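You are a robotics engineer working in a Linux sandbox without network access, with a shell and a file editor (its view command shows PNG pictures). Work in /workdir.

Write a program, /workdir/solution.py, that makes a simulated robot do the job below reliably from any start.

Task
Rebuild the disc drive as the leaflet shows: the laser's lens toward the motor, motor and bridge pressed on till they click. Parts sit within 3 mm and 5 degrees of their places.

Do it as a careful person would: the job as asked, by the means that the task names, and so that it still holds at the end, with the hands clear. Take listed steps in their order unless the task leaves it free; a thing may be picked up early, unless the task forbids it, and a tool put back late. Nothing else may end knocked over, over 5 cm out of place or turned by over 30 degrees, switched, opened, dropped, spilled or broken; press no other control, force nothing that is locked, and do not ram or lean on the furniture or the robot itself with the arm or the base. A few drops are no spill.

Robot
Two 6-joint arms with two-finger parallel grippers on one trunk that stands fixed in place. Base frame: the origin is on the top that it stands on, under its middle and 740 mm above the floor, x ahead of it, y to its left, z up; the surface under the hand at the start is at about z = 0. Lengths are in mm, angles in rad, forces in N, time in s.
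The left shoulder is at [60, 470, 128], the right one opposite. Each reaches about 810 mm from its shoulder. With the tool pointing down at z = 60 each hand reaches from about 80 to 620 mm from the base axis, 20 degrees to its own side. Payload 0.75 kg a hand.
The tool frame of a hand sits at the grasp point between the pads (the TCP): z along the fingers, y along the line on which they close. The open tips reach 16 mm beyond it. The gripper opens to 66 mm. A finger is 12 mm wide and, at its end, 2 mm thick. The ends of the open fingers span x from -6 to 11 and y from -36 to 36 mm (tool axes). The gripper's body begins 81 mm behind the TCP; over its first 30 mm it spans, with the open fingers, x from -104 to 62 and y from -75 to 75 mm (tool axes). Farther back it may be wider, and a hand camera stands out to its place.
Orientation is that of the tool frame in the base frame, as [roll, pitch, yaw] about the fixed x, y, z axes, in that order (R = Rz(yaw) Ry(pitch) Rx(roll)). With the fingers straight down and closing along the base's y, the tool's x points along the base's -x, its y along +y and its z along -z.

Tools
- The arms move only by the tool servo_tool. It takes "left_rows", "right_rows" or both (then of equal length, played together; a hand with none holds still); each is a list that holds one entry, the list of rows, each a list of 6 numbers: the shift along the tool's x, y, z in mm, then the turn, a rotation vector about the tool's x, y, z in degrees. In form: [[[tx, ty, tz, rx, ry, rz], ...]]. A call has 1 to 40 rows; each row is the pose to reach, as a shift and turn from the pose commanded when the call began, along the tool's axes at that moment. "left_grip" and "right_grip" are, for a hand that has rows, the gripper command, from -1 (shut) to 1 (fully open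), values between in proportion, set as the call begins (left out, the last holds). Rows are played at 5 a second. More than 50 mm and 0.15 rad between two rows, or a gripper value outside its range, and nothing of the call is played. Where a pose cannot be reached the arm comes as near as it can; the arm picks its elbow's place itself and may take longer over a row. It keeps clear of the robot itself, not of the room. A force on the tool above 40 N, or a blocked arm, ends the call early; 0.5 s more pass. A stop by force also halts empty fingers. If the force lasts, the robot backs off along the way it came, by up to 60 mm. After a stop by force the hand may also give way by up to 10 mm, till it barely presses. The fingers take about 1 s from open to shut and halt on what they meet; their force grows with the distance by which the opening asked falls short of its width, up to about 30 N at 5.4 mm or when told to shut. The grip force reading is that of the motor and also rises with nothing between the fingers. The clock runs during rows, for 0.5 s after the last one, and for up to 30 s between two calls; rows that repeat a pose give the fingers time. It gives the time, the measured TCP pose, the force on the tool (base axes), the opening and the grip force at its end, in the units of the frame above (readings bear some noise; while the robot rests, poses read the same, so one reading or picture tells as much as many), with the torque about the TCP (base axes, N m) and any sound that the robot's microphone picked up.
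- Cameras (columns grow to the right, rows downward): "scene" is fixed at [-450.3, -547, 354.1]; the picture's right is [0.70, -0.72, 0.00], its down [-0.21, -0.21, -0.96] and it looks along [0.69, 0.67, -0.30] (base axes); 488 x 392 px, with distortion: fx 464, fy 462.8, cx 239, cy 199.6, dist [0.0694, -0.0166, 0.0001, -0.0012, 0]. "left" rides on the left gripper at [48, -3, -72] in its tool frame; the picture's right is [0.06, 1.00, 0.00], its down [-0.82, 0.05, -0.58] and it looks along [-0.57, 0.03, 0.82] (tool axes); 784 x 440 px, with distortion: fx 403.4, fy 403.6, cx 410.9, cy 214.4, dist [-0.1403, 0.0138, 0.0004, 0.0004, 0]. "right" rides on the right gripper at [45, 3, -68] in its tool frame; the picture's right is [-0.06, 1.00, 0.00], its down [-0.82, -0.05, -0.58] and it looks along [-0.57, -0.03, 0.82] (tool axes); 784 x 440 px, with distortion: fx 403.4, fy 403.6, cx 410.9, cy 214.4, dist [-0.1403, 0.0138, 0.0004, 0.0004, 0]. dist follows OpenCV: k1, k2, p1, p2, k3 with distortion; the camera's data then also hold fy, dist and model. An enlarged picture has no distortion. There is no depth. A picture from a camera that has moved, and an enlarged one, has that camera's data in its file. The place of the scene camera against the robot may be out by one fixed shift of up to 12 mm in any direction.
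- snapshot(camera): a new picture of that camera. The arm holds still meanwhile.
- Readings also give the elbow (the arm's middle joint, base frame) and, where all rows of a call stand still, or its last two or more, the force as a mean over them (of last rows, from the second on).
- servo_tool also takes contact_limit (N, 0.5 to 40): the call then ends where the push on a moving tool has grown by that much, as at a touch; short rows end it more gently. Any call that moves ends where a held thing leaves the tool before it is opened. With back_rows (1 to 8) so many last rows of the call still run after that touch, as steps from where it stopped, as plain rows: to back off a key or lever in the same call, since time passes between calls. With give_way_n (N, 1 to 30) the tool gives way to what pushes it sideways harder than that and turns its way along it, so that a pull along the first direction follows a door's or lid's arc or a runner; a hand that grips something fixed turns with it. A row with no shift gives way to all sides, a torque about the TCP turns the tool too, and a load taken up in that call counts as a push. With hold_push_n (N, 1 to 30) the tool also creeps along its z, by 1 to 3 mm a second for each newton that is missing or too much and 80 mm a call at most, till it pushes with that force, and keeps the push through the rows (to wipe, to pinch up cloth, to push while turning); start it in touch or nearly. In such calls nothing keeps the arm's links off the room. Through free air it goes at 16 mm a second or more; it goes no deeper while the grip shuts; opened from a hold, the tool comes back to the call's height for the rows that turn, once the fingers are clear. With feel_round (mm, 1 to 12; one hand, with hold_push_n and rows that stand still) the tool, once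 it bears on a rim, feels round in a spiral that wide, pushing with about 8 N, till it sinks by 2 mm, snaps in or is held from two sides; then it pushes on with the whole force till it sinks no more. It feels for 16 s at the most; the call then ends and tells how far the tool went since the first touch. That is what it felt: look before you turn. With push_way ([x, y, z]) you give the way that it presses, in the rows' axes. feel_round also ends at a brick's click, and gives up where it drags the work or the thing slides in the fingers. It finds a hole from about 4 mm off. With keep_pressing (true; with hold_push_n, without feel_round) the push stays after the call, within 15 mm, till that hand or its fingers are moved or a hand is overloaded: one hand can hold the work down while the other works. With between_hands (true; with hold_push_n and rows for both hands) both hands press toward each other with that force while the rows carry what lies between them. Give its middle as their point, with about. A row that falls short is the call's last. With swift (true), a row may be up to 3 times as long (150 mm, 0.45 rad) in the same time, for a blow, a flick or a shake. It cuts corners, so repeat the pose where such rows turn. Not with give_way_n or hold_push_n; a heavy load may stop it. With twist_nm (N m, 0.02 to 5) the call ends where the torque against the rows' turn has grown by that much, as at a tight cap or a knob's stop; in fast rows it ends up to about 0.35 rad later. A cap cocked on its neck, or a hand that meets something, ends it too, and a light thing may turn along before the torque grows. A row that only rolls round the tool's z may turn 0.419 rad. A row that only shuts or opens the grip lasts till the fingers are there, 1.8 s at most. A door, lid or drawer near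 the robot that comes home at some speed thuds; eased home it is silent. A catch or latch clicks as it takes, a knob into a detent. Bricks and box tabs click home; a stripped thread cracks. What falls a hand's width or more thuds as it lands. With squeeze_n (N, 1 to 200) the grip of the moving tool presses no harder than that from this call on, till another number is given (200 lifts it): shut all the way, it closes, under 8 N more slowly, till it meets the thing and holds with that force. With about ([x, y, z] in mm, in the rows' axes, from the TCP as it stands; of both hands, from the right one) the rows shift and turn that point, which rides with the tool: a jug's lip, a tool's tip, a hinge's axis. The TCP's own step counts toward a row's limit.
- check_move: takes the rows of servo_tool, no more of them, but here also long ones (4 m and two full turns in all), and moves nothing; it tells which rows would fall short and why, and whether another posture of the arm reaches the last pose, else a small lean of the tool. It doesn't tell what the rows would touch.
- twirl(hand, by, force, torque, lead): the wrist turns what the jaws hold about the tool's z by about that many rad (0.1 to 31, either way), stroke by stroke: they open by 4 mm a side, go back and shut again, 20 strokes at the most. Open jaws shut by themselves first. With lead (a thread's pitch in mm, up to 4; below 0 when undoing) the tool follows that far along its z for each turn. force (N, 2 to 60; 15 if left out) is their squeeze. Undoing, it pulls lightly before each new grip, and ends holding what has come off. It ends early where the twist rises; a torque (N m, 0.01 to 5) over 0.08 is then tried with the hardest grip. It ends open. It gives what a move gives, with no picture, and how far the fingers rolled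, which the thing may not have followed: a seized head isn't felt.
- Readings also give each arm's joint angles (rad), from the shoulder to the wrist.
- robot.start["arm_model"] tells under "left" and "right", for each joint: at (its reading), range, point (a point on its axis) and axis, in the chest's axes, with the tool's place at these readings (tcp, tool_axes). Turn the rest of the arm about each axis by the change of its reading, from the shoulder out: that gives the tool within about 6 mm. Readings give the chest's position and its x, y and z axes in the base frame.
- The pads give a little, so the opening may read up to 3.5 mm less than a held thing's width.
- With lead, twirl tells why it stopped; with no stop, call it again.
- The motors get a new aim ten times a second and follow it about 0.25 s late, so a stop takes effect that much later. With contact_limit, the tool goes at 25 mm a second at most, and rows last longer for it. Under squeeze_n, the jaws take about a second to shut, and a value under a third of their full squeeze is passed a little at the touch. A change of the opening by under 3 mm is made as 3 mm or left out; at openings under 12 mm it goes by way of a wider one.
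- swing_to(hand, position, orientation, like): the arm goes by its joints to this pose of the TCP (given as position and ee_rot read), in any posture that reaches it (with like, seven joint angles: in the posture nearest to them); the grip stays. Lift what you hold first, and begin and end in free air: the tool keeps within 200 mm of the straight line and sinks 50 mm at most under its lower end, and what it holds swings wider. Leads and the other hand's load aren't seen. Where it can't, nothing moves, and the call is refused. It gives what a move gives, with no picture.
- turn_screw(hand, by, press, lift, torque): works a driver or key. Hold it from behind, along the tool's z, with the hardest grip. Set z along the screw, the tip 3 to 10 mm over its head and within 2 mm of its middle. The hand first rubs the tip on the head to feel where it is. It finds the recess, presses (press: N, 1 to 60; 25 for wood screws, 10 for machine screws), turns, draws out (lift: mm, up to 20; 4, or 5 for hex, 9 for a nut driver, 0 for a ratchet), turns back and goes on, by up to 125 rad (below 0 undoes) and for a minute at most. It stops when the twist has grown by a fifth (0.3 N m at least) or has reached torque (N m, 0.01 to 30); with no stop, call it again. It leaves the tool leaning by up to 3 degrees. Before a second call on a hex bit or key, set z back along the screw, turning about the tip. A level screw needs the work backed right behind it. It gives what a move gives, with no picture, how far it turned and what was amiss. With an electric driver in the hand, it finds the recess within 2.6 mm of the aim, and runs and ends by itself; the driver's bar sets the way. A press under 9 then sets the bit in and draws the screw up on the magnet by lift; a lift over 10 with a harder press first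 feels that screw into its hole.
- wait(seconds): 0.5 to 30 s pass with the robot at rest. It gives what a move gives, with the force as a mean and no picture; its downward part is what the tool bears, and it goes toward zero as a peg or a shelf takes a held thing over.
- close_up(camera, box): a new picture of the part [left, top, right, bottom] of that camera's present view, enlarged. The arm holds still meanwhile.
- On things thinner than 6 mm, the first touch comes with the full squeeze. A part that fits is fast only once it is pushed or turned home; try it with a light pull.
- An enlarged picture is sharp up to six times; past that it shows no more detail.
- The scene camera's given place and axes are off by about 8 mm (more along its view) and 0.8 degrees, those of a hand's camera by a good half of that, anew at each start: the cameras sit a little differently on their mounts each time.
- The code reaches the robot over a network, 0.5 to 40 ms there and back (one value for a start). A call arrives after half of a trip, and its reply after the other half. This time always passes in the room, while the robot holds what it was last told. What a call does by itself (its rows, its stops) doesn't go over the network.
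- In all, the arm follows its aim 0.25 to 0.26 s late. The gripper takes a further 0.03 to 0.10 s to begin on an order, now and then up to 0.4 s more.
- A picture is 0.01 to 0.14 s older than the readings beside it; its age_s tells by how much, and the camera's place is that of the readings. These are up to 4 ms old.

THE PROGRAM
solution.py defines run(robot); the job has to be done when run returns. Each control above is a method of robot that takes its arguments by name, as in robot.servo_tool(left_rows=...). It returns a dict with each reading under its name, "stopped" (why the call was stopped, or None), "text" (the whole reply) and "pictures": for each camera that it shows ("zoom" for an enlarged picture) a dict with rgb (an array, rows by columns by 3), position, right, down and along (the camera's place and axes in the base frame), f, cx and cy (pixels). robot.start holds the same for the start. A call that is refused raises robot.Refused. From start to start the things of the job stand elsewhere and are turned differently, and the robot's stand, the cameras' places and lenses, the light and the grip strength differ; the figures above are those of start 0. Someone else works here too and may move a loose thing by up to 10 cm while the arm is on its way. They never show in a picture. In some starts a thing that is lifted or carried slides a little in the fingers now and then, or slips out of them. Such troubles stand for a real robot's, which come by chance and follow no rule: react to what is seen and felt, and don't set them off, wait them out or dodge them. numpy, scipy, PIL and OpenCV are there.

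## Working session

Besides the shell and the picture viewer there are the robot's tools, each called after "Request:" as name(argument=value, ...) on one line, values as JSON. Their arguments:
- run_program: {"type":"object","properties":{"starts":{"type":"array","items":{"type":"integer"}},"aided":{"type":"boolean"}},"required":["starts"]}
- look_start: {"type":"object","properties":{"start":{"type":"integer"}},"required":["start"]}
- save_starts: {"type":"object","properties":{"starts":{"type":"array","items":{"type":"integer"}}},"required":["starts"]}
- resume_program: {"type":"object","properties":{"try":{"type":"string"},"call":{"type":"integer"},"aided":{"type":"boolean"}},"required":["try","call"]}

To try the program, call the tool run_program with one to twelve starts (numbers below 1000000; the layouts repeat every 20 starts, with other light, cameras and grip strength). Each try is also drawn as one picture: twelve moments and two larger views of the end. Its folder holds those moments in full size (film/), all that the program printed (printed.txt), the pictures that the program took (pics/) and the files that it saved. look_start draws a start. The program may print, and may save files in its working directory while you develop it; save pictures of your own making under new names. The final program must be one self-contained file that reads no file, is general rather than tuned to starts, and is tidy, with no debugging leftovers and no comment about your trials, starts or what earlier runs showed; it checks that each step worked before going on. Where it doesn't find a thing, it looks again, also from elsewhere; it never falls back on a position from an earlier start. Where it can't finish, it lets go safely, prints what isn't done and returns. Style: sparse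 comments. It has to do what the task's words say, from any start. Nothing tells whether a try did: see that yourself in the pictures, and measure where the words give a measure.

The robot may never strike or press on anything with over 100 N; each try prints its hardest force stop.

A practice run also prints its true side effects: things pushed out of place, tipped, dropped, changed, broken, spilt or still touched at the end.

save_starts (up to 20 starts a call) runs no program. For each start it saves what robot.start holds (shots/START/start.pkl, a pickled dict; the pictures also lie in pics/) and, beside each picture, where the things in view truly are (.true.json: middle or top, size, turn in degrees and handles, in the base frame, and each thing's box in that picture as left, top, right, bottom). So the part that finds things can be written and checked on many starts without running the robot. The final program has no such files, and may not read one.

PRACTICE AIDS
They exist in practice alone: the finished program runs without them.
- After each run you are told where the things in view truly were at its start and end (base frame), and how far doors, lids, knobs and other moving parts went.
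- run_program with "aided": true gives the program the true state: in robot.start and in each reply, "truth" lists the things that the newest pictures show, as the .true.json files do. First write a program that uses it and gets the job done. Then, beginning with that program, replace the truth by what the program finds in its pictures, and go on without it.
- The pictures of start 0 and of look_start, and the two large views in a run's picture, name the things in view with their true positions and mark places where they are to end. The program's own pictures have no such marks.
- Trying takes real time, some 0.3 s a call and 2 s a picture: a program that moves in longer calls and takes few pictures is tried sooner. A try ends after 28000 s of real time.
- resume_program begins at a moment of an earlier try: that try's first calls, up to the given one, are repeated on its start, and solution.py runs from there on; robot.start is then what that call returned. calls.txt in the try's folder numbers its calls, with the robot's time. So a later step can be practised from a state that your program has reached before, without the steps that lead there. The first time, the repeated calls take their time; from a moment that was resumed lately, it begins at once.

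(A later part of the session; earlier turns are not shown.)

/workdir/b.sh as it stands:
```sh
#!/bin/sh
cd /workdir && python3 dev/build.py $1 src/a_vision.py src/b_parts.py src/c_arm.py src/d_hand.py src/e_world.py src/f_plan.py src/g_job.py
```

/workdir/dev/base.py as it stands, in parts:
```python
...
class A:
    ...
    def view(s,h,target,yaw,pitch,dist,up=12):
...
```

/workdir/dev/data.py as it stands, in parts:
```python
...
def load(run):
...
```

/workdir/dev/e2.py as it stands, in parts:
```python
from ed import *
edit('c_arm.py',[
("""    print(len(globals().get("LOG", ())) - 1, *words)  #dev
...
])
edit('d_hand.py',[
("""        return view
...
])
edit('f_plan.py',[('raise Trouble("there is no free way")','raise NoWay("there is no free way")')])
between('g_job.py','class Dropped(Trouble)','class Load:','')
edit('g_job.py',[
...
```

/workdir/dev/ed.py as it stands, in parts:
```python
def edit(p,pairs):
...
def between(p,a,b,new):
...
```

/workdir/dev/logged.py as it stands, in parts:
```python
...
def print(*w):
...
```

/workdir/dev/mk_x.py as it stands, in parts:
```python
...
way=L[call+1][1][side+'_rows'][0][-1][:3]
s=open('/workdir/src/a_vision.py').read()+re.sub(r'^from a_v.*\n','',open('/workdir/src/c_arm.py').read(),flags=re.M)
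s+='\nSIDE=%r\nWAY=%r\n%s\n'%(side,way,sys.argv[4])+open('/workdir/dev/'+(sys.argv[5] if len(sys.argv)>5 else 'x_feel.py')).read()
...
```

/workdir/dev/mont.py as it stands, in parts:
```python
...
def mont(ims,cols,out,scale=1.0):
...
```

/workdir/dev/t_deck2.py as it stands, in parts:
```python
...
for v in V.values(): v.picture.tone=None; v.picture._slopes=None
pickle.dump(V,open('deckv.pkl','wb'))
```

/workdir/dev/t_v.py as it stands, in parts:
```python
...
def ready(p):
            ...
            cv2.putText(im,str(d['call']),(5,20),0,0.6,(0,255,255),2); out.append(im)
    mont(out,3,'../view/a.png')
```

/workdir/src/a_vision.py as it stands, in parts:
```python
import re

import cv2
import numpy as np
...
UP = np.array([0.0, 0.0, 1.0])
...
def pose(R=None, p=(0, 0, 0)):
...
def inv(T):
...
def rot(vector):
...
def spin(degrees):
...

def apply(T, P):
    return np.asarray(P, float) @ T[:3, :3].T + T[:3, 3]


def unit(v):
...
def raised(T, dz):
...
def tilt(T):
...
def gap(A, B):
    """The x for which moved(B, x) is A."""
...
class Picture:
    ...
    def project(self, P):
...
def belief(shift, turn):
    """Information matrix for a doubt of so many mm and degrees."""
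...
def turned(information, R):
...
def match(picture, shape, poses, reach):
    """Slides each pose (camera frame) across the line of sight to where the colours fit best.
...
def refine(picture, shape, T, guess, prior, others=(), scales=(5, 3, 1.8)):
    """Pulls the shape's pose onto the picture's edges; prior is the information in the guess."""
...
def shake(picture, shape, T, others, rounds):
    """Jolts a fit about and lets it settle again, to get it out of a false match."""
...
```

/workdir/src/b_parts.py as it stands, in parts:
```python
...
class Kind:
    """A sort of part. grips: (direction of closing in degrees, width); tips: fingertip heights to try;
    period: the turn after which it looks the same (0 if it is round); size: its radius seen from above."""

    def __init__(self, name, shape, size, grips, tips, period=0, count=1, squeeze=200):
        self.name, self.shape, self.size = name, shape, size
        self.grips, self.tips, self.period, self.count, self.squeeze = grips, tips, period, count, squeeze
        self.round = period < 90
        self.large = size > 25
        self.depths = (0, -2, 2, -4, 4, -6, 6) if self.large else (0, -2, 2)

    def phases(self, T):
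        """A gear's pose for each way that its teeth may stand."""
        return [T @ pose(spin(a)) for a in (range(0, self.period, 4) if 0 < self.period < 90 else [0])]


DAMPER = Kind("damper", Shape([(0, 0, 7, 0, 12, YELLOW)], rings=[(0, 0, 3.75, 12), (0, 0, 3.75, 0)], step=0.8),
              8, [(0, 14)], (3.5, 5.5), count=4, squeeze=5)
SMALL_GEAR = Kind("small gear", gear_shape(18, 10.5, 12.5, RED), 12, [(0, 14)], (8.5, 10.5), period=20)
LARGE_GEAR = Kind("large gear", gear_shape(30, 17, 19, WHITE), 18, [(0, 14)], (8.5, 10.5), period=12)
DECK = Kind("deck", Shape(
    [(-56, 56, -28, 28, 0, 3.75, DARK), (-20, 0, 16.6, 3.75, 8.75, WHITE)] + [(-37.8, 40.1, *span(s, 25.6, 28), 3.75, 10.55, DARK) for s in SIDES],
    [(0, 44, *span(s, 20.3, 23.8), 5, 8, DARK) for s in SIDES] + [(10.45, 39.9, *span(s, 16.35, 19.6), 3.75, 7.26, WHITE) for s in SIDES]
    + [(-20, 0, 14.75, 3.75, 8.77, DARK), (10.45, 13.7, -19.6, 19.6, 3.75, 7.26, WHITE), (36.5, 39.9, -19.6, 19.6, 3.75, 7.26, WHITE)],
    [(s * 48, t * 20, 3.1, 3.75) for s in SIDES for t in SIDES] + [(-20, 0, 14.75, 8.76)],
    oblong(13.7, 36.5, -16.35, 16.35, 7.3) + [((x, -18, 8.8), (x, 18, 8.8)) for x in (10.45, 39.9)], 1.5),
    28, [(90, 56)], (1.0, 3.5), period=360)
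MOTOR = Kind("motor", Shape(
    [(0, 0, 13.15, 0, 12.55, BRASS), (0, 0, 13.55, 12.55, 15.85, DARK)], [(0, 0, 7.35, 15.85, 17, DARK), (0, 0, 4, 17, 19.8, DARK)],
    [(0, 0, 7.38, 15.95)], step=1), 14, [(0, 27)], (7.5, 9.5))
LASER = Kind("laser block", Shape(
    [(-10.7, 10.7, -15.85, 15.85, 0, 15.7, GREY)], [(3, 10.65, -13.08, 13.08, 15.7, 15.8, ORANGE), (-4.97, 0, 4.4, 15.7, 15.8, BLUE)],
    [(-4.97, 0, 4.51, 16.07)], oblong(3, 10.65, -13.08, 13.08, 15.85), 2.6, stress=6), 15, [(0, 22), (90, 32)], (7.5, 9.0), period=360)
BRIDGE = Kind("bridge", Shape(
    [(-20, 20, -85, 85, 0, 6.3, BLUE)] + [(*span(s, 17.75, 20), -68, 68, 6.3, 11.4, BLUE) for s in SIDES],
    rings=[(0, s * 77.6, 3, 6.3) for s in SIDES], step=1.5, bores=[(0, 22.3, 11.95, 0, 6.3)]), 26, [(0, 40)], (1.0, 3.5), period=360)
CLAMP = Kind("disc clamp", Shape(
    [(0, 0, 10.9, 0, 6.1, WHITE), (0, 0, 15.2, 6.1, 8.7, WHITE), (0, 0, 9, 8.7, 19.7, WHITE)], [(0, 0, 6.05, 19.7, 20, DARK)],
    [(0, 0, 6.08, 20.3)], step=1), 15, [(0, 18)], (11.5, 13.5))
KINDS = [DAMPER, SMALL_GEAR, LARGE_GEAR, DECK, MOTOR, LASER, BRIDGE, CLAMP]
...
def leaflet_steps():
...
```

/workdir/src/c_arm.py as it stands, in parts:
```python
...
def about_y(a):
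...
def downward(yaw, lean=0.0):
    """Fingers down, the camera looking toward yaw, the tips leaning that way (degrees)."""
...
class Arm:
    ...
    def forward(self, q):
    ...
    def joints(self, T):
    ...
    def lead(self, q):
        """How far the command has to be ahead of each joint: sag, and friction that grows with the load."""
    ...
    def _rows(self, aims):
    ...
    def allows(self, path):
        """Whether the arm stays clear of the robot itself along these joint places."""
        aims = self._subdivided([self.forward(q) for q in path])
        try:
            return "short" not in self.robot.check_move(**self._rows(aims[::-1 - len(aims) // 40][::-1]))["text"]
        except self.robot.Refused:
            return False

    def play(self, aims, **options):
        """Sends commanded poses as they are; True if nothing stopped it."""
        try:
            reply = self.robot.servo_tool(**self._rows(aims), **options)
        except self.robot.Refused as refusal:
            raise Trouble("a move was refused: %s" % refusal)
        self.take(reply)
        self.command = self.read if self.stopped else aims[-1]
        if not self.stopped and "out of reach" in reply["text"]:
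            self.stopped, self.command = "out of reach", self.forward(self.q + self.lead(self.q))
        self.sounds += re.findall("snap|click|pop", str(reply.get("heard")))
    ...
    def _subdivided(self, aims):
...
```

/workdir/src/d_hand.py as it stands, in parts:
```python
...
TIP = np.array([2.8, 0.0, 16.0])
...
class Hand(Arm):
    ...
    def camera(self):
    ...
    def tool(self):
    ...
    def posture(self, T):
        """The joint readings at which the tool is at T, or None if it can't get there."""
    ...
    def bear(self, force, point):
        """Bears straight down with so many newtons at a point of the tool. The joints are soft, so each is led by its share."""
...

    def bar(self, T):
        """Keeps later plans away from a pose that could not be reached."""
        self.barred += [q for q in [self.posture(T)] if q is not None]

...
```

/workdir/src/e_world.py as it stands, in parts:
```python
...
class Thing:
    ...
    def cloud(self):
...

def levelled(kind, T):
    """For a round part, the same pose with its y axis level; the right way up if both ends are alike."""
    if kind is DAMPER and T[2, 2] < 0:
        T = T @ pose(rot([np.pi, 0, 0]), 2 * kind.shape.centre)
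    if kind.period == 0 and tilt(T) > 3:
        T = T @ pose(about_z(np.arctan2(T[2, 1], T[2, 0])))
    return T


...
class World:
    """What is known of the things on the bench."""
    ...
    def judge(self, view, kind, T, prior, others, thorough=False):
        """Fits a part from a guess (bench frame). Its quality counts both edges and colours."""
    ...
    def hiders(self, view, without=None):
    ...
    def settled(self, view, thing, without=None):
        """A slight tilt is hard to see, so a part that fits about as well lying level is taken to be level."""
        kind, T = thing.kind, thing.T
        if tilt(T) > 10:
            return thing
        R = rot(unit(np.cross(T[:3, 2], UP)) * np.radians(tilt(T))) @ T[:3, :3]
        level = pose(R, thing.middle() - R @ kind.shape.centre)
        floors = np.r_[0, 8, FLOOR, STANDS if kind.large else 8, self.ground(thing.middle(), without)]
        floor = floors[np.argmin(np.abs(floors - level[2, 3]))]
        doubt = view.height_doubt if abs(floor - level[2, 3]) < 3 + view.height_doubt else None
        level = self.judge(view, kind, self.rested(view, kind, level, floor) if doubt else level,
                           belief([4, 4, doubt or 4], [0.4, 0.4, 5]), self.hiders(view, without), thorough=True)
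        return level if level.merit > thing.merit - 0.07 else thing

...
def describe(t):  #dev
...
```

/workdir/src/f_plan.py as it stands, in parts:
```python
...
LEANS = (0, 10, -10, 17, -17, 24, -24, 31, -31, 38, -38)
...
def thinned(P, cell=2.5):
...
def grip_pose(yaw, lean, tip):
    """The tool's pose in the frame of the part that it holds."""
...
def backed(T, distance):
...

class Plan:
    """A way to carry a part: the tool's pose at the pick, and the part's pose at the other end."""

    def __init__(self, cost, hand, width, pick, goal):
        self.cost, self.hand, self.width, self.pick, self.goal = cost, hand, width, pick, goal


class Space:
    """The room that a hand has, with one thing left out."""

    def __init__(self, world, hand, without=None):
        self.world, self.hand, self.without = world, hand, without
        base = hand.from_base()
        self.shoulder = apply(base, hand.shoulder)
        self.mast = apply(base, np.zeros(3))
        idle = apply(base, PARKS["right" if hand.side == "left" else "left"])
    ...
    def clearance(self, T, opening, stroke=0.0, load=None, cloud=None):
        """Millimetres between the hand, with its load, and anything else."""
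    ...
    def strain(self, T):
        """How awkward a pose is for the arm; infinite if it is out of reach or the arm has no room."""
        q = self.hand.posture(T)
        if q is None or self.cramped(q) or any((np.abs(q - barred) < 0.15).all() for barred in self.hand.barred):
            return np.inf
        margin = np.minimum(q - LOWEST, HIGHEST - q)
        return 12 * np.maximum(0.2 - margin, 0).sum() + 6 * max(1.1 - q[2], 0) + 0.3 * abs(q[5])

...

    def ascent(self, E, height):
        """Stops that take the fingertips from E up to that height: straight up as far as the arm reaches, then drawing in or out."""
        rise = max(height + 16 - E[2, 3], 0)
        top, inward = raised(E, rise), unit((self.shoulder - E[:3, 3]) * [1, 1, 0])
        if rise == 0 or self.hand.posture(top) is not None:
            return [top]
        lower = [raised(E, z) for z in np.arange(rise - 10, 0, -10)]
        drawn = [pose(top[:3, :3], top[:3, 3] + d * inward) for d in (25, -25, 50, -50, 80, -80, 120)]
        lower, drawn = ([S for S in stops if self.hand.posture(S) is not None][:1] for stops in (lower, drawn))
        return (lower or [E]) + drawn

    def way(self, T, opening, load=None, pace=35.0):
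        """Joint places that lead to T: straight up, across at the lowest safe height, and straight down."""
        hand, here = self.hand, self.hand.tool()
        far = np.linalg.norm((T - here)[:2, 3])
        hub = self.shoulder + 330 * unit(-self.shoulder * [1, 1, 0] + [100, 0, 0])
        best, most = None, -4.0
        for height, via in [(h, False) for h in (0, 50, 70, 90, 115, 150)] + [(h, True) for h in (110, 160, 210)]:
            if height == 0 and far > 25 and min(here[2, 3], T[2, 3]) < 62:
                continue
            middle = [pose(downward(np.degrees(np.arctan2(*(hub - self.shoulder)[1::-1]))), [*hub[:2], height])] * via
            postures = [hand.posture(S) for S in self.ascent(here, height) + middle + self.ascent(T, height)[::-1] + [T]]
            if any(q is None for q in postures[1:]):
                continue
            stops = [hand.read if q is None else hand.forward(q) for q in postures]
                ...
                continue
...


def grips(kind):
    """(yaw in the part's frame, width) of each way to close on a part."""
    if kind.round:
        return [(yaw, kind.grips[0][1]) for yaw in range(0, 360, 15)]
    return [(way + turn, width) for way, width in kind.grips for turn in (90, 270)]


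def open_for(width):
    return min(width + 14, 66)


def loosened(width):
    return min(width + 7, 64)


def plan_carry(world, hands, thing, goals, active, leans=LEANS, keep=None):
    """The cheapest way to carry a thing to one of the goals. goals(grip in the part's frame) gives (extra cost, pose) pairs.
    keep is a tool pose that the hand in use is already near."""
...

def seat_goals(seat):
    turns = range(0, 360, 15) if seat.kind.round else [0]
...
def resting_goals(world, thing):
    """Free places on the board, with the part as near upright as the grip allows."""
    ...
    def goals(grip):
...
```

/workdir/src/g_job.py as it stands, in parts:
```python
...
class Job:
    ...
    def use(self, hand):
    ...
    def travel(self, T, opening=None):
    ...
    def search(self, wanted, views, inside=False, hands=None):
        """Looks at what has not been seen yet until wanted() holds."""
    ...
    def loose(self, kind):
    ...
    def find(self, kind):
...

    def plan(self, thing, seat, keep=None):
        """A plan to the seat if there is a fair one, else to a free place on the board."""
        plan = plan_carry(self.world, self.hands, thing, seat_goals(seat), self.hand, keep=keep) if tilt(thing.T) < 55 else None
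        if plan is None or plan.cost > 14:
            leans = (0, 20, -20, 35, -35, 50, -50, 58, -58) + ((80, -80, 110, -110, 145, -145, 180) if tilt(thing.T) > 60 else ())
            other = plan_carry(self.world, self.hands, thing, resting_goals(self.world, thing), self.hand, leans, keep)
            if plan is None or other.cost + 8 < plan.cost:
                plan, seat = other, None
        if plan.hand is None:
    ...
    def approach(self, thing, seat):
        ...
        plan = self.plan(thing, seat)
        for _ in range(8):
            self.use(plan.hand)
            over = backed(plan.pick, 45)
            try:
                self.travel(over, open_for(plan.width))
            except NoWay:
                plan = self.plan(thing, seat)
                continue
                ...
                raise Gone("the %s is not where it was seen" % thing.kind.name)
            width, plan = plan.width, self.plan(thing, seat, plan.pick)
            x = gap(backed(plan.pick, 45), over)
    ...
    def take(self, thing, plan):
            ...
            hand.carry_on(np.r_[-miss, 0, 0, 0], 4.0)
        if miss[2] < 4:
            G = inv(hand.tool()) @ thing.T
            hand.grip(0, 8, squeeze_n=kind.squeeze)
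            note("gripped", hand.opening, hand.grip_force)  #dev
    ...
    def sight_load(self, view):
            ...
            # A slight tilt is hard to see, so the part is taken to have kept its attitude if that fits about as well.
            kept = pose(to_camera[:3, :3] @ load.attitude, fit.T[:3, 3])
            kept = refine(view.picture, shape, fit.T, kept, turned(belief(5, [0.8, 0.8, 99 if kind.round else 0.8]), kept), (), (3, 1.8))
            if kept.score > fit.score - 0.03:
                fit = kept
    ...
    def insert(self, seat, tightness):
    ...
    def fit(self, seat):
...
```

```bash
cd /workdir/dev && cat t_self2.py; cat t_self.py | head -30; ls ../runs/; python3 - <<'E'
import pickle
log=pickle.load(open('/workdir/runs/017_start116/log.pkl','rb'))
print(log[118][2]['text'][300:])
E
```

```text
import sys; sys.path[:0]=['/workdir/src','/workdir/dev']
import pickle,re
from g_job import *
from scipy.optimize import minimize
rows=pickle.load(open('/workdir/dev/self.pkl','rb'))
class A(Arm):
    def __init__(s): s.shoulder=np.array([60,-470,128.])
a=A()
data=[]
for T,b,s in rows:
    data.append((T,b>0,33)); data.append((raised(T,60),b>1,33))
for p,yaw,lean,T,t in pickle.load(open('/workdir/runs/012_start4/notes.pkl','rb')):
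    m=re.search(r'row ([\d, ]+) \(row (\d): ([^;]*); short by ([\d.]+) mm and ([\d.]+)',t)
    if m is None: data+=[(T,False,14),(backed(T,45),False,14)]
    elif 'body' in m.group(3) and int(m.group(2))>4: data+=[(T,True,14),(backed(T,45),m.group(2)=='5',14)]
bad=np.array([d[1] for d in data]); Ts=np.array([d[0] for d in data]); W=np.array([d[2] for d in data]); E=np.array([a.links(a.joints(T))[0] for T in Ts])
def seg(P,A,B):
    d=B-A; t=np.clip(((P-A)*d).sum(-1)/(d*d).sum(-1),0,1); return np.linalg.norm(P-A-t[...,None]*d,axis=-1)
def cyl(P,c,r,h):
    u=np.hypot(P[...,0]-c[0],P[...,1]-c[1])-r; v=P[...,2]-h
    return np.hypot(np.maximum(u,0),np.maximum(v,0))+np.minimum(np.maximum(u,v),0)
def room(x):
    S=np.array([[0,0,0,x[0]],[x[1],0,x[2],x[3]],[x[4],0,x[5],x[6]],[x[15],x[7],x[8],x[9]],[x[15],-x[7],x[8],x[9]],[0,0,-190,x[10]]])
    P=np.einsum('nij,kj->nki',Ts[:,:3,:3],S[:,:3])+Ts[:,None,:3,3]
    P[:,3]+=Ts[:,:3,1]*(W-33)[:,None]*x[16]/30; P[:,4]-=Ts[:,:3,1]*(W-33)[:,None]*x[16]/30
    sh=a.shoulder
    d1=cyl(P,sh,x[12],x[11])
    d2=seg(P,sh,E[:,None])-x[13]
    d3=cyl(P,(0,0),x[14],400)
    return (np.minimum(np.minimum(d1,d2),d3)-S[:,3]).min(1)
x0=np.array([20,-70,-105,40,45,-85,35,50,-90,30,40,90,100,45,60.,0,15])
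def f(x):
    r=room(x); return np.logaddexp(0,np.where(bad,r,-r)/3).sum()+((x-x0)**2).sum()/40**2
best=None
for k in range(4):
    res=minimize(f,x0+np.random.default_rng(k).normal(0,10,len(x0))*(k>0),method='Powell'); print(res.fun.round(1),res.x.round())
    if best is None or res.fun<best.fun: best=res
x=best.x; r=room(x)
print(len(r),bad.sum(),'bad with room',np.sort(r[bad])[-24:].round(), 'good without',np.sort(r[~bad])[:24].round())
for k in np.flatnonzero(bad&(r>5)): print(Ts[k][:3,3].round(),Ts[k][:3,0].round(2),Ts[k][:3,2].round(2),r[k].round(),W[k])
import sys; sys.path[:0]=['/workdir/src','/workdir/dev']
import pickle,re
from g_job import *
d=pickle.load(open('/workdir/runs/011_start4/notes.pkl','rb'))
class A(Arm):
    def __init__(s): s.shoulder=np.array([60,-470,128.])
a=A()
rows=[]
for T,t in d:
    m=re.search(r'row ([\d, ]+) \(row (\d): ([^;]*); short by ([\d.]+) mm and ([\d.]+)',t)
    if m is None: rows.append((T,0,0)); continue
    bad=[int(x) for x in m.group(1).split(',')]
    if min(bad)<5: continue
    if 'body' not in m.group(3): continue
    rows.append((T,len(bad),float(m.group(4))))
im=np.full((1100,1300,3),255,np.uint8)
def px(p,k): return (int(k*650+330-0+ (p[0]-60)*1.5),int(1100-(p[1]+560)*1.6))
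for T,b,s in rows:
    c=(0,160,0) if b==0 else (0,140,255) if b==1 else (0,0,255)
    p=T[:3,3]; cv2.circle(im,px(p,0),3,c,-1); cv2.line(im,px(p,0),px(p-12*T[:3,0],0),c,1)
    w=apply(T,[0,0,-200]); cv2.circle(im,px(w,1),3,c,-1); cv2.line(im,px(w,1),px(w-12*T[:3,0],1),c,1)
for k in (0,1):
    for p in((0,0),(60,-470)): cv2.drawMarker(im,px(p,k),(0,0,0))
cv2.imwrite('/workdir/view/a.png',im)
pickle.dump(rows,open('/workdir/dev/self.pkl','wb'))
print(len(rows))
for T,t in d[:30]:
    if 'short' in t: print(T[:3,3].round(),t[:130])
002_start1
003_start3
004_start3
005_start3
006_start3
006_start8
007_start21
008_start1
008_start4
009_start1
009_start4
010_start1
010_start4
010_start8
011_start4
012_start4
013_start1
013_start6
014_start102
014_start105
014_start107
014_start110
015_start100
015_start103
015_start104
015_start106
015_start108
015_start109
015_start111
015_start112
015_start113
015_start114
015_start115
015_start127
016_start113
017_start101
017_start116
017_start117
017_start118
017_start119
017_start135
right_position: [128.9, -350.6, 30.8]
right_ee_rot: [3.102, 0.579, 0.234]
right_ft_force: [0.4, 0.5, 2.8]
right_ft_torque: [-0.09, 0.13, 0.09]
right_opening: 27.5
right_grasp_force: 0.1
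right_joint angles: [0.723, -0.058, 0.0, 2.52, 0.236, 1.229, -2.808]
right_elbow: [91.9, -442.1, 431.0]
right hand out of reach, approached as far as the arm can: row 5 (row 5: the arm would meet the robot's body; short by 6.0 mm and 0.0 rad)
right joints allow a turn about the tool's z of: [0.0, -0.175]
chest position: [-0.0, 0.0, 128.1]
chest axes: [[1.0, 0.0, 0.0], [0.0, 1.0, 0.0], [0.0, 0.0, 1.0]]
```

```bash
cd /workdir/dev && cat > st.py <<'E'
"""a job as checkpointed, without a robot"""
import sys,glob,pickle,zlib,io,time
sys.path[:0]=['/workdir/src','/workdir/dev']
from g_job import *
import g_job
np.set_printoptions(precision=2,suppress=True,linewidth=170)
class NoRobot:
    class Refused(Exception): pass
    def check_move(s,**k): return {'text':'fine'}
def state(run,call):
    f=io.BytesIO(zlib.decompress(open(glob.glob(f'/workdir/runs/{run}*')[0]+f'/state_{call}.bin','rb').read())); n,pics=pickle.load(f)
    class U(pickle.Unpickler):
        def persistent_load(s,i):
            if i=='robot': return NoRobot()
            a,b=i.split(':')
            if a=='kind': return [k for k in KINDS if k.name==b][0]
            if a=='class': return vars(g_job)[b]
            p=Picture.__new__(Picture); vars(p).update(pics[b]); return p
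    return U(f).load()
E
python3 - <<'E'
from st import *
J=state('017_start135',237)
print(J.world.leaflet_ys)
for t in J.world.things: print(t.kind.name,describe(t))
seat=J.seats[4]; th=J.loose(SMALL_GEAR)[0]
p=J.plan(th,seat); h=p.hand; sp=Space(J.world,h)
over=backed(p.pick,45)
print(h.posture(p.pick),h.posture(over),h.q,h.opening)
print(sp.clearance(p.pick,28),sp.clearance(over,28), sp.strain(over))
for z in (0,50,70,90,115,150):
    print(z,[ (S[:3,3].round(), h.posture(S) is not None, round(sp.clearance(S,28),1)) for S in sp.ascent(over,z)])
try: print(len(sp.way(over,28)))
except Trouble as e: print(e)
E
```

```text
[-210. -195. -180. -165. -150. -135. -120. -105.  -90.  -75.  -60.  -45.  -30.  -15.    0.   15.   30.   45.   60.   75.   90.  105.  120.  135.  150.  165.  180.  195.
  210.]
deck [-50.6 230.3  16.2] yaw 0.1 tilt 0.2 q 0.51 (e 0.75 m 0.77 c 0.46)
damper [48.  42.  11.3] yaw 0.0 tilt 0.0 q 0.76 (e 0.85 m 0.85 c 0.81)
large gear [115.  -31.3   8. ] yaw 14.8 tilt 0.4 q 0.68 (e 0.77 m 0.77 c 0.77)
disc clamp [ -7.3 120.7   7.3] yaw 14.2 tilt 0.5 q 0.73 (e 0.84 m 0.85 c 0.75)
damper [-48.    2.   11.3] yaw 0.0 tilt 0.0 q 0.72 (e 0.88 m 0.86 c 0.69)
damper [-48.   42.   11.3] yaw 0.0 tilt 0.0 q 0.72 (e 0.84 m 0.83 c 0.64)
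damper [48.   2.  11.3] yaw 0.0 tilt 0.0 q 0.74 (e 0.83 m 0.82 c 0.68)
bridge [ 91.1 221.8   9.1] yaw -0.3 tilt 1.7 q 0.50 (e 0.69 m 0.63 c 0.53)
laser block [-155.3 -146.3    5.5] yaw 151.4 tilt 20.8 q 0.58 (e 0.85 m 0.72 c 0.55)
motor [  56.1 -319.     8.5] yaw -16.6 tilt 0.4 q 0.80 (e 0.89 m 0.88 c 0.81)
small gear [ 157.9 -296.2    2.1] yaw 18.0 tilt 53.9 q 0.61 (e 0.81 m 0.75 c 0.69)
plan right cost 14.6 seat tool [ 177. -295.   21.] [-0.5   0.02 -0.86] [-0.85 -0.19  0.49]
[0.28 0.74 1.23 0.19 1.71 0.08] [0.26 0.78 1.03 0.19 1.88 0.09] [1.19 0.51 1.35 0.03 1.32 0.43] 21.5
2.8614222928753144 3.844291741645577 0.43154692882761686
0 [(array([ 200., -296.,   60.]), True, 3.8)]
50 [(array([ 200., -296.,   66.]), True, 3.1)]
70 [(array([ 200., -296.,   86.]), True, 0.9)]
90 [(array([ 200., -296.,  106.]), True, -1.4)]
115 [(array([ 200., -296.,  131.]), True, -4.3)]
150 [(array([ 200., -296.,  146.]), True, -6.0), (array([ 176., -305.,  166.]), True, 9.6)]
there is no free way
```

```bash
cd /workdir/dev && python3 - <<'E'
import pickle,re,collections
C=collections.Counter()
for r in ('012_start4','011_start4'):
    for d in pickle.load(open(f'/workdir/runs/{r}/notes.pkl','rb')):
        t=d[-1]
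        m=re.search(r'short: row ([\d, ]+)',t)
        C[(m and m.group(1), re.sub(r'-?[\d.]+','#',t[t.find('rad'):])[:120])]+=1
for k,v in sorted(C.items(),key=str): print(v,k)
E
```

```text
1 ('3, 4, 5, 6 ', 'rad; no clear posture reaches the last pose from here; it does with the tool turned by [#, #, #] rad about the base axes')
29 ('4, 5, 6 ', 'rad; another posture of the arm reaches the last pose)')
5 ('4, 5, 6 ', 'rad; no clear posture reaches the last pose from here)')
12 ('4, 5, 6 ', 'rad; no clear posture reaches the last pose from here; it does with the tool turned by [#, #, #] rad about the base axes')
1 ('5, 6 ', 'rad; another posture of the arm reaches the last pose)')
76 ('5, 6 ', 'rad; no clear posture reaches the last pose from here)')
58 ('5, 6 ', 'rad; no clear posture reaches the last pose from here; it does with the tool turned by [#, #, #] rad about the base axes')
1 ('6 ', 'rad; another posture of the arm reaches the last pose)')
22 ('6 ', 'rad; no clear posture reaches the last pose from here)')
152 ('6 ', 'rad; no clear posture reaches the last pose from here; it does with the tool turned by [#, #, #] rad about the base axes')
413 (None, 'h')
```

```bash
cd /workdir && cp -r src dev/old/src_017 && cd dev && python3 - <<'E'
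from ed import *
edit('a_vision.py',[('''def apply(T, P):''','''def onto(a, b):
    """The least rotation that takes direction a to direction b."""
    axis = np.cross(a, b)
    return rot(unit(axis) * np.arctan2(np.linalg.norm(axis), a @ b))


def apply(T, P):''')])
edit('c_arm.py',[('''        aims = self._subdivided([self.forward(q) for q in path])
        try:
            return "short" not in self.robot.check_move(**self._rows(aims[::-1 - len(aims) // 40][::-1]))["text"]
        except self.robot.Refused:
            return False
''','''        aims = self._subdivided([self.forward(q) for q in path])
        return not self._short_rows(aims[::-1 - len(aims) // 40][::-1])

    def gets_to(self, q):
        """Whether the arm is clear of the robot itself at these joint places, whatever the way there."""
        goal = self.forward(q + self.lead(q))
        over = self.joints(raised(goal, 110))
        return 6 not in self._short_rows([self.forward(self.q + (over - self.q) * k / 4) for k in range(1, 5)] + [raised(goal, 40), goal])

    def _short_rows(self, aims):
        try:
            verdict, short, rest = self.robot.check_move(**self._rows(aims))["text"].partition("short")
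        except self.robot.Refused:
            return [len(aims)]
        return [int(row) for row in re.findall(r"\\d+", rest.split("(")[0])] or [len(aims)] * bool(short)
''')])
edit('b_parts.py',[('(3.5, 5.5), count','(3.5, 5.5, 7.5), count'),('(8.5, 10.5), period=20','(8.5, 10.5, 12.5), period=20'),('(8.5, 10.5), period=12','(8.5, 10.5, 12.5), period=12'),
 ('[(90, 56)], (1.0, 3.5)','[(90, 56)], (1.0, 3.5, 6.5)'),('(7.5, 9.5))','(7.5, 9.5, 11.0))'),('(7.5, 9.0), period','(7.5, 9.0, 11.0), period'),
 ('[(0, 40)], (1.0, 3.5)','[(0, 40)], (1.0, 3.5, 6.5)'),('(11.5, 13.5))','(11.5, 13.5, 15.5))'),
 ('tips: fingertip heights to try;','tips: fingertip heights, the best first;')])
between('f_plan.py','class Plan:','class Space:','''class Plan:
    """A way to carry a part: the tool's pose at the pick, the part's pose once the fingers have shut, and its pose at the other end."""

    def __init__(self, cost, hand=None, width=0, pick=None, held=None, goal=None):
        self.cost, self.hand, self.width, self.pick, self.held, self.goal = cost, hand, width, pick, held, goal


''')
edit('f_plan.py',[('''    def ascent(self, E, height):''','''    def admits(self, T):
        """Close to the shoulder the room is hard to foresee, so the robot is asked."""
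        inward = (self.shoulder - T[:3, 3]) * [1, 1, 0]
        if np.linalg.norm(inward) > 240:
            return True
        q = self.hand.posture(pose(T[:3, :3], T[:3, 3] + 4 * unit(inward) - 2 * UP))
        if q is None or not self.hand.gets_to(q):
            self.hand.bar(T, 0.08)
            return False
        return True

    def ascent(self, E, height):'''),
('any((np.abs(q - barred) < 0.15).all() for barred in self.hand.barred)','any((np.abs(q - barred) < width).all() for barred, width in self.hand.barred)'),
('''        best, most = None, -4.0
        for height, via in [(h, False) for h in (0, 50, 70, 90, 115, 150)] + [(h, True) for h in (110, 160, 210)]:
            if height == 0 and far > 25 and min(here[2, 3], T[2, 3]) < 62:
                continue
            middle = [pose(downward(np.degrees(np.arctan2(*(hub - self.shoulder)[1::-1]))), [*hub[:2], height])] * via
''','''        hub = pose(downward(np.degrees(np.arctan2(*(hub - self.shoulder)[1::-1]))), hub)
        plain = [(h, []) for h in (0, 50, 70, 90, 115, 150)] + [(h, [hub]) for h in (110, 160, 210)]
        detours = [(h, [pose(p=120 * spin(a)[0]) @ end]) for h in (55, 85) for end in (T, here) for a in range(0, 360, 45)]
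        best, most = None, -4.0
        for k, (height, vias) in enumerate(plain + detours):
            if k >= len(plain) and most > 1:
                break
            if height == 0 and far > 25 and min(here[2, 3], T[2, 3]) < 62:
                continue
            middle = [raised(via, height + 16 - via[2, 3]) for via in vias]
''')])
between('f_plan.py','def grips(kind):','def open_for','''def grips(kind):
    """(yaw in the part's frame, width) of each way to close on a part."""
    if kind.round:
        return [(yaw, kind.grips[0][1]) for yaw in range(0, 360, 15)]
    return [(way + turn, width) for way, width in kind.grips for turn in (90, 270)]


def styles(kind, leans, makeshift):
    """(cost, lean, fingertip height, skew, shift along the part), the plainest first. A skewed grip rights the part as it shuts."""
    tips = list(zip((0, 0.7, 4), kind.tips))[:2 + makeshift]
    shifts = (0, 14, -14, 26, -26) if kind.large and makeshift else (0,)
    skews = (0, 12, -12, 24, -24) if makeshift else (0, 12, -12)
    return sorted((0.09 * abs(lean) + extra + 4 * bool(skew) + 0.15 * abs(skew) + 0.15 * abs(shift), lean, tip, skew, shift)
                  for lean in leans for extra, tip in tips for skew in skews for shift in shifts)


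''')
between('f_plan.py','def plan_carry','def seat_goals','''def plan_carry(world, hands, thing, goals, active, styles, keep=None, stay=0.0):
    """The cheapest way to carry a thing to one of the goals. goals(grip in the part's frame) gives (extra cost, pose) pairs.
    keep is a tool pose that the hand in use is already near, and stay what it costs to leave it."""
    kind, best = thing.kind, Plan(np.inf)
    own = thinned(thing.cloud())
    frames = [thing.T] + [upended(kind, thing.T)] * int(kind is DAMPER and tilt(thing.T) > 55)
    for hand in sorted(hands, key=lambda h: h is not active):
        space = Space(world, hand, thing)
        for base, lean, tip, skew, shift in styles:
            base += (1.0 + stay) * (hand is not active) + 2.0 * hand.faults
            if base >= best.cost:
                break
            picks, rolled = [], pose(rot([np.radians(skew), 0, 0]), TIP) @ pose(p=-TIP)
            for frame in frames:
                for yaw, width in grips(kind):
                    grip = pose(p=shift * spin(yaw)[:, 0]) @ grip_pose(yaw, lean, tip + 5 * np.sin(np.radians(abs(lean))))
                    T, opening = frame @ grip @ rolled, open_for(width)
                    cost = base + 12 * abs(T[2, 1]) * (0.3 if skew else 1)
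                    if keep is not None and hand is active:
                        cost += stay * min(np.linalg.norm(gap(T, keep) * [0.01, 0.01, 0, 1, 1, 1]) * 4, 1)
                    if cost >= best.cost or T[2, 2] > -0.7 or hand.posture(backed(T, 45)) is None:
                        continue
                    cost += space.cost(T, opening, (opening - width) / 2, 40)
                    if cost < best.cost and space.clearance(T, opening, cloud=own) > 0.5:
                        picks.append((cost, width, grip, T))
            picks = (pick for pick in sorted(picks, key=lambda p: p[0]) if pick[0] < best.cost and space.admits(pick[-1]))
            for cost, width, grip, T in islice(picks, 1 if kind.round and tilt(thing.T) < 10 else 6):
                for extra, goal in goals(grip):
                    if cost + extra < best.cost:
                        place = goal @ grip
                        total = cost + extra + space.cost(place, loosened(width), 4, 45) + 0.25 * np.linalg.norm(gap(place, T)[3:])
                        if total < best.cost:
                            best = Plan(total, hand, width, T, T @ inv(grip), goal)
    return best


''')
edit('a_vision.py',[('import re\n','import re\nfrom itertools import islice\n')])
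edit('d_hand.py',[('''    def bar(self, T):''','''    def bar(self, T, width=0.15):'''),('self.barred += [q for q in','self.barred += [(q, width) for q in')])
edit('e_world.py',[('''def levelled(kind, T):''','''def upended(kind, T):
    return T @ pose(rot([np.pi, 0, 0]), 2 * kind.shape.centre)


def levelled(kind, T):'''),('''        T = T @ pose(rot([np.pi, 0, 0]), 2 * kind.shape.centre)
    if kind.period''','''        T = upended(kind, T)
    if kind.period'''),
('''        R = rot(unit(np.cross(T[:3, 2], UP)) * np.radians(tilt(T))) @ T[:3, :3]''','''        R = onto(T[:3, 2], UP) @ T[:3, :3]''')])
edit('g_job.py',[('''    def plan(self, thing, seat, keep=None):''','''    def plan(self, thing, seat, keep=None, stay=0.0):'''),
('''        plan = plan_carry(self.world, self.hands, thing, seat_goals(seat), self.hand, keep=keep) if tilt(thing.T) < 55 else None
        if plan is None or plan.cost > 14:
''','''        def cheapest(goals, leans, makeshift):
            return plan_carry(self.world, self.hands, thing, goals, self.hand, styles(thing.kind, leans, makeshift), keep, stay)
        plan = cheapest(seat_goals(seat), LEANS, False) if tilt(thing.T) < 55 else Plan(np.inf)
        if plan.cost > 15:
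'''),
('''            other = plan_carry(self.world, self.hands, thing, resting_goals(self.world, thing), self.hand, leans, keep)
            if plan is None or other.cost + 8 < plan.cost:
''','''            other = cheapest(resting_goals(self.world, thing), leans, True)
            if other.cost + 8 < plan.cost:
'''),
('''        for _ in range(8):
            self.use(plan.hand)
            over = backed(plan.pick, 45)
            try:
                self.travel(over, open_for(plan.width))
            except NoWay:
''','''        for k in range(8):
            self.use(plan.hand)
            over = backed(plan.pick, 45)
            try:
                self.travel(over, open_for(plan.width))
            except NoWay:
                self.hand.bar(plan.pick, 0.2)
'''),
('self.plan(thing, seat, plan.pick)','self.plan(thing, seat, plan.pick, 2.0 + k * k)'),
('''        if miss[2] < 4:
            G = inv(hand.tool()) @ thing.T
''','''        if hand.force[2] > 9:
            hand.bear(-1.0, TIP)
        if miss[2] < 4:
            G = inv(hand.tool()) @ plan.held
'''),
('''            kept = pose(to_camera[:3, :3] @ load.attitude, fit.T[:3, 3])
            kept = refine(view.picture, shape, fit.T, kept, turned(belief(5, [0.8, 0.8, 99 if kind.round else 0.8]), kept), (), (3, 1.8))
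''','''            R = to_camera[:3, :3] @ load.attitude
            kept = pose(onto(fit.T[:3, 2], R[:, 2]) @ fit.T[:3, :3] if kind.round else R, fit.T[:3, 3])
            kept = refine(view.picture, shape, fit.T, kept, belief(2.5, 0.8), (), (3, 1.8))
''')])
E
python3 - <<'E'
import sys; sys.path.insert(0,'/workdir/dev')
from st import *
J=state('017_start135',237)
for h in J.hands: h.barred=[]
seat=J.seats[4]; th=J.loose(SMALL_GEAR)[0]
t=time.time(); p=J.plan(th,seat); h=p.hand; sp=Space(J.world,h); print(time.time()-t)
over=backed(p.pick,45)
t=time.time()
try: print(len(sp.way(over,28)))
except Trouble as e: print(e)
print(time.time()-t)
J=state('017_start101',224)
for h in J.hands: h.barred=[]
th=J.loose(DAMPER)[0]; print(describe(th))
for T in (th.T, pose(spin(-98.6)@about_y(np.radians(89.2)),[-95.4,-131.5,14.3]),pose(spin(81.6)@about_y(np.radians(88.6)),[-93.8,-120,13.8])):
    th.T=T; t=time.time(); p=J.plan(th,J.seats[3]); print(time.time()-t)
E
```

```text
plan right cost 14.6 seat tool [ 177. -295.   21.] [-0.5   0.02 -0.86] [-0.85 -0.19  0.49]
3.2194530963897705
21
0.31510496139526367
[ -94.9 -123.8    6.9] yaw 176.5 tilt 1.7 q 0.46 (e 0.52 m 0.51 c 0.78)
plan right cost 4.0 seat tool [ -92. -123.   26.] [-0.03  0.   -1.  ] [-0.98 -0.2   0.03]
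2.1587018966674805
plan right cost 16.8 rest tool [ -94. -123.   26.] [-0.08 -0.54 -0.84] [-0.13 -0.83  0.54]
3.377326726913452
plan right cost 10.9 rest tool [ -91. -102.   26.] [-0.07 -0.5  -0.86] [-0.13 -0.85  0.51]
1.0865795612335205
```

```bash
cd /workdir/dev && python3 - <<'E'
from st import *
from t_v import ready
from mont import mont
V=pickle.load(open('deckv.pkl','rb')); print(sorted(V))
ims=[]
for n,v in sorted(V.items()):
    p=v.picture; c=apply(v.back,[-3,31,31]); uv=p.project(c[None])[0]
    print(n,v.camera[:3,3].round(),v.anchored,round(v.height_doubt,1),uv.round(),np.linalg.norm(c).round())
    im=(255*(p.rgb[:,:,::-1]/255.)**0.8).astype(np.uint8).copy(); cv2.putText(im,str(n),(5,20),0,0.7,(0,255,255),2)
    ims.append(cv2.resize(im,None,fx=0.66,fy=0.66,interpolation=cv2.INTER_AREA))
mont(ims[:9],3,'../view/a.png')
E
```

```text
[213, 216, 219, 259, 262, 303, 306, 311, 472, 478, 481, 484]
213 [-44. 113. 284.] True 0.8 [392. 201.] 269.0
216 [-106.  137.  280.] True 0.8 [290. 252.] 290.0
219 [-140.  215.  279.] True 0.9 [472. 363.] 338.0
259 [-112. -118.  280.] True 0.8 [358. 320.] 310.0
262 [ -93. -192.  279.] True 0.7 [467. 375.] 346.0
303 [-112.  116.  279.] True 0.7 [499. 242.] 284.0
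306 [-47. 232. 280.] True 0.8 [283. 322.] 323.0
311 [ -90. -249.  282.] True 0.8 [219. 367.] 386.0
472 [-16. -77. 246.] True 0.7 [492.  80.] 241.0
478 [ -44. -117.  281.] True 0.7 [481. 277.] 293.0
481 [-111.  -46.  279.] True 0.8 [307. 232.] 281.0
484 [ 85. -36. 278.] True 0.8 [384. 225.] 271.0
```

View /workdir/view/a.png

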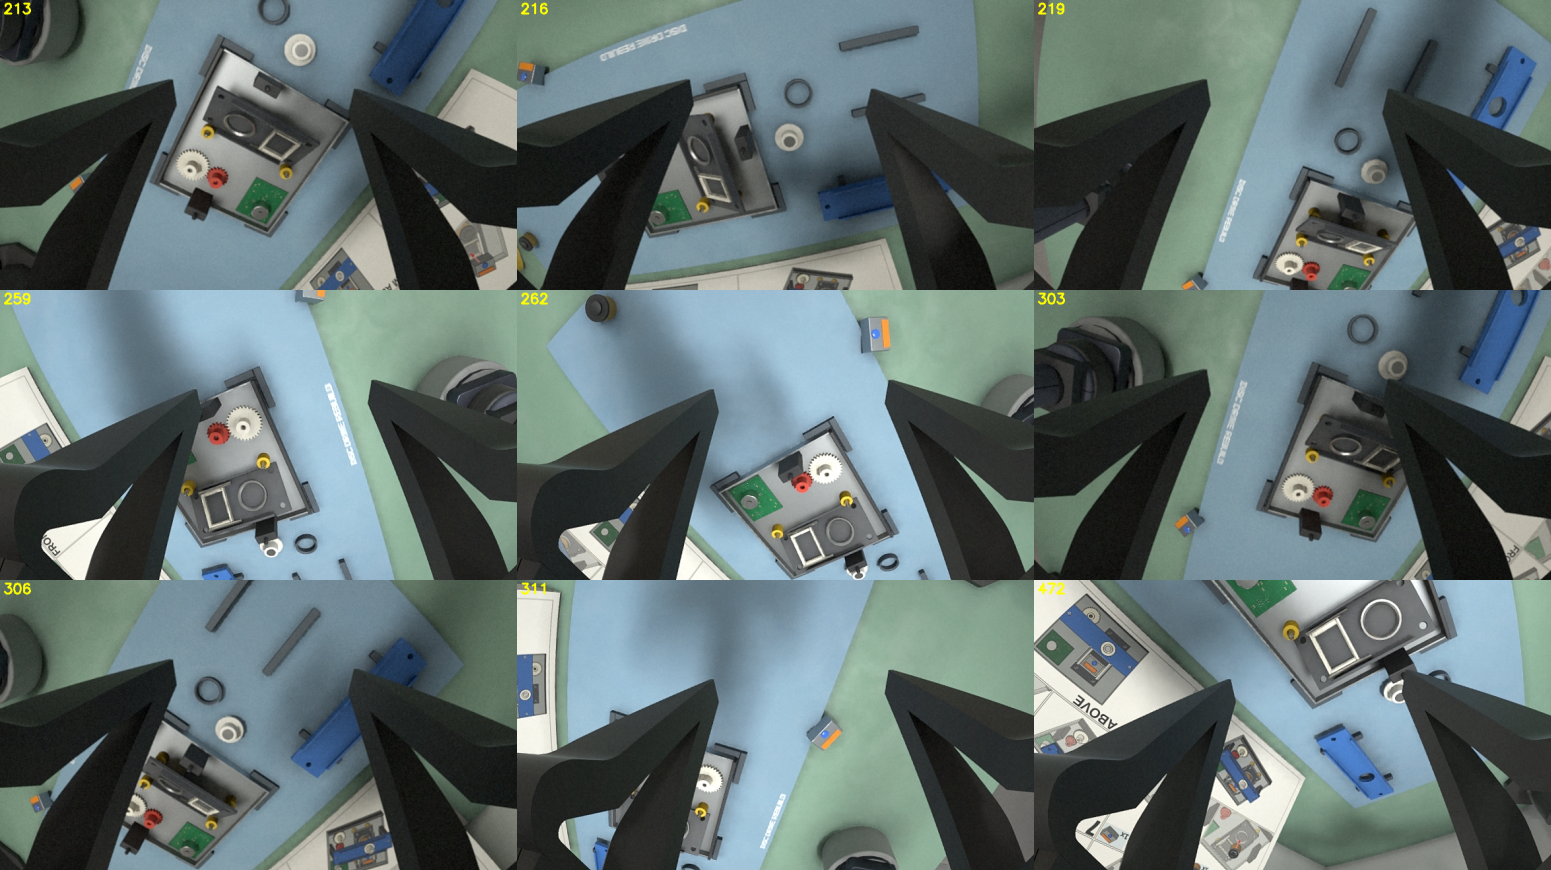

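```bash
cd /workdir/dev && cat > t_fall.py <<'E'
from st import *
from t_v import ready
from bundle import draw
from mont import mont
import e_world
V=pickle.load(open('deckv.pkl','rb'))
W=World()
for s in leaflet_steps()[:6]:
    t=Thing(s.kind,s.T,0.8); t.seat=s; W.things.append(t)
kind=DECK
Rs=[spin(a)@about_y(np.radians(p))@rot([np.radians(r),0,0]) for a in range(0,360,12) for r in (0,20,-20,40,-40,60,-60,90,-90,180) for p in (0,14,-14)]
true=pose(rot([np.radians(40),0,0]),0); true[:3,3]=[-3,31,31]-true[:3,:3]@kind.shape.centre
ims=[]
for n,v in sorted(V.items()):
    ready(v.picture); others=W.hiders(v)
    f=shake(v.picture,kind.shape,v.back@true,others,8); th=W.judge(v,kind,v.camera@f.T,belief(3,3),others)
    print(n,'true',th.middle().round(1),describe(th),f.count)
    t0=time.time(); spot=np.array([10,50,25.])
    poses=[v.back@pose(R,spot-R@kind.shape.centre) for R in Rs]
    r=match(v.picture,kind.shape,poses,60)
    print('   ',[(round(s,2),*apply(v.camera@T,kind.shape.centre)[:2].round().astype(int).tolist(),int(np.degrees(np.linalg.norm(gap(v.camera@T,th.T)[3:])))) for s,T in r[:8]],round(time.time()-t0,1))
E
python3 t_fall.py
```

```text
213 true [-3.7 30.7 31.2] [-3.7 33.7 26.9] yaw 0.1 tilt 34.7 q 0.28 (e 0.62 m 0.66 c 0.29) 878
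    [(0.39, -3, 33, 170), (0.38, -3, 33, 147), (0.38, 0, 35, 145), (0.38, 0, 35, 176), (0.37, 42, 42, 154), (0.37, 42, 42, 156), (0.37, 39, 40, 167), (0.37, 39, 40, 163)] 2.5
216 true [-3.8 30.  31.7] [-3.8 33.1 27.4] yaw 0.1 tilt 34.8 q 0.26 (e 0.60 m 0.61 c 0.27) 822
    [(0.41, 14, 61, 170), (0.41, 14, 61, 147), (0.4, -46, 27, 123), (0.4, 2, 48, 178), (0.39, 2, 48, 151), (0.39, 19, 64, 145), (0.39, 19, 64, 179), (0.39, 22, 63, 145)] 3.0
219 true [-3.1 29.4 30.1] [-3.1 32.4 25.8] yaw 0.4 tilt 34.5 q 0.32 (e 0.70 m 0.70 c 0.29) 878
    [(0.42, 13, 55, 145), (0.41, 13, 55, 176), (0.41, 15, 60, 145), (0.41, 15, 60, 179), (0.4, 8, 56, 170), (0.4, 8, 56, 147), (0.39, 13, 55, 145), (0.39, 43, 46, 135)] 2.9
259 true [-4.3 30.  32.6] [-4.3 33.  28.3] yaw 0.0 tilt 34.4 q 0.31 (e 0.79 m 0.79 c 0.22) 795
    [(0.37, 19, 53, 170), (0.37, 19, 53, 147), (0.36, 18, 50, 145), (0.36, 18, 50, 148), (0.36, 19, 53, 146), (0.36, 18, 50, 176), (0.36, 19, 53, 149), (0.36, -21, 68, 158)] 2.5
262 true [-3.7 31.6 30.8] [-3.6 34.7 26.5] yaw -0.6 tilt 35.1 q 0.40 (e 0.80 m 0.80 c 0.32) 777
    [(0.34, -31, 54, 177), (0.34, -33, 64, 147), (0.34, -33, 64, 168), (0.34, -31, 54, 179), (0.33, 65, 26, 135), (0.33, -35, 62, 151), (0.33, 65, 26, 85), (0.32, -35, 62, 156)] 2.5
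303 true [-3.6 30.3 31.3] [-3.5 33.3 27. ] yaw -0.3 tilt 35.1 q 0.24 (e 0.59 m 0.61 c 0.25) 757
    [(0.42, -1, 36, 169), (0.42, -1, 36, 146), (0.41, -33, 57, 163), (0.41, -33, 57, 143), (0.41, 0, 33, 153), (0.41, 0, 33, 142), (0.41, -1, 36, 177), (0.41, -1, 36, 151)] 2.4
306 true [-3.8 30.7 32.1] [-3.8 33.7 27.8] yaw -0.1 tilt 34.7 q 0.36 (e 0.70 m 0.71 c 0.34) 768
    [(0.39, -16, 44, 174), (0.39, -16, 44, 157), (0.38, -15, 49, 170), (0.37, -15, 49, 160), (0.37, -3, 41, 177), (0.37, -3, 41, 151), (0.36, 17, 54, 168), (0.36, -13, 47, 163)] 2.5
311 true [-4.9 23.4 38.4] [-4.7 26.2 33.9] yaw -1.2 tilt 31.7 q -0.05 (e 0.89 m 0.89 c 0.00) 146
    [(0.4, -54, 63, 65), (0.4, -54, 63, 148), (0.39, -53, 60, 148), (0.39, -53, 60, 147), (0.38, -53, 60, 147), (0.38, -53, 60, 149), (0.38, -51, 57, 150), (0.38, -51, 57, 146)] 2.6
472 true [-4.  30.  32.5] [-3.9 33.  28.1] yaw -0.2 tilt 34.1 q 0.42 (e 0.89 m 0.88 c 0.28) 719
    [(0.37, 49, 31, 167), (0.37, 49, 31, 163), (0.37, 49, 31, 157), (0.37, 49, 31, 154), (0.36, -22, 50, 144), (0.36, -22, 50, 148), (0.34, -26, 52, 146), (0.34, -26, 52, 146)] 2.5
478 true [-3.9 30.5 31.9] [-3.9 33.5 27.6] yaw -0.3 tilt 34.6 q 0.38 (e 0.87 m 0.87 c 0.25) 725
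    [(0.37, -70, 38, 93), (0.35, 23, 62, 179), (0.35, -70, 38, 98), (0.35, 14, 63, 94), (0.34, 48, 29, 157), (0.34, 48, 29, 154), (0.34, -20, 55, 152), (0.34, -20, 55, 159)] 2.5
481 true [-3.3 30.2 27. ] [-3.2 31.5 21.9] yaw -4.0 tilt 14.3 q 0.21 (e 0.67 m 0.67 c 0.14) 468
    [(0.47, -13, 53, 168), (0.47, -13, 53, 171), (0.44, -14, 50, 175), (0.44, -14, 50, 176), (0.43, -29, 65, 166), (0.43, -29, 65, 167), (0.42, -13, 53, 160), (0.42, -13, 53, 160)] 2.5
484 true [-3.3 30.6 32.6] [-3.2 33.6 28.2] yaw -0.1 tilt 34.6 q 0.44 (e 0.82 m 0.82 c 0.36) 917
    [(0.4, 6, 35, 145), (0.4, 6, 35, 179), (0.39, -8, 32, 166), (0.39, -8, 32, 145), (0.36, 9, 33, 145), (0.36, 9, 33, 166), (0.36, -35, 45, 147), (0.36, -35, 45, 145)] 2.6
```

```bash
cd /workdir && python3 - <<'E'
import pickle,glob,re,collections
for d in sorted(glob.glob('/workdir/runs/0*')):
    try: log=pickle.load(open(d+'/log.pkl','rb'))
    except Exception as e: continue
    for i,(n,kw,r) in enumerate(log):
        s=r.get('stopped')
        if s and 'left the' in s: print(d[-12:],i,n,s[:100],r.get('heard'))
        elif r.get('heard') and not re.search('snap|click',str(r['heard'])): print(d[-12:],i,'heard',r['heard'])
E
grep -h "trouble" runs/01[345]*/printed.txt | sed 's/^[0-9]* //' | sort | uniq -c
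```

```text
s/013_start1 127 servo_tool stopped in row 8 (right hand): the held thing left the tool; the commanded pose is now the measured  None
s/013_start1 221 servo_tool stopped in row 6 (left hand): the held thing left the tool; the commanded pose is now the measured o None
s/013_start6 308 heard pop
015_start115 208 servo_tool stopped in row 14 (left hand): the held thing left the tool; the commanded pose is now the measured  None
017_start119 338 servo_tool stopped in row 9 (right hand): the held thing left the tool; the commanded pose is now the measured  None
      6 trouble: no deck was found
      1 trouble: no disc clamp was found
      1 trouble: the arm was stopped on its way
      1 trouble: the bridge has shifted in the fingers
      6 trouble: the bridge is not where it was seen
     11 trouble: the bridge would not go in
      4 trouble: the damper has shifted in the fingers
      4 trouble: the damper is not where it was seen
      1 trouble: the damper left the fingers
      1 trouble: the deck is not where it was seen
      2 trouble: the deck left the fingers
      1 trouble: the deck would not go in
      1 trouble: the disc clamp does not sit right
      1 trouble: the fingers missed the large gear
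      2 trouble: the large gear is not where it was seen
      1 trouble: the laser block does not sit right
      8 trouble: the laser block has shifted in the fingers
      1 trouble: the motor is not where it was seen
      1 trouble: the small gear has shifted in the fingers
     10 trouble: there is no free way
```

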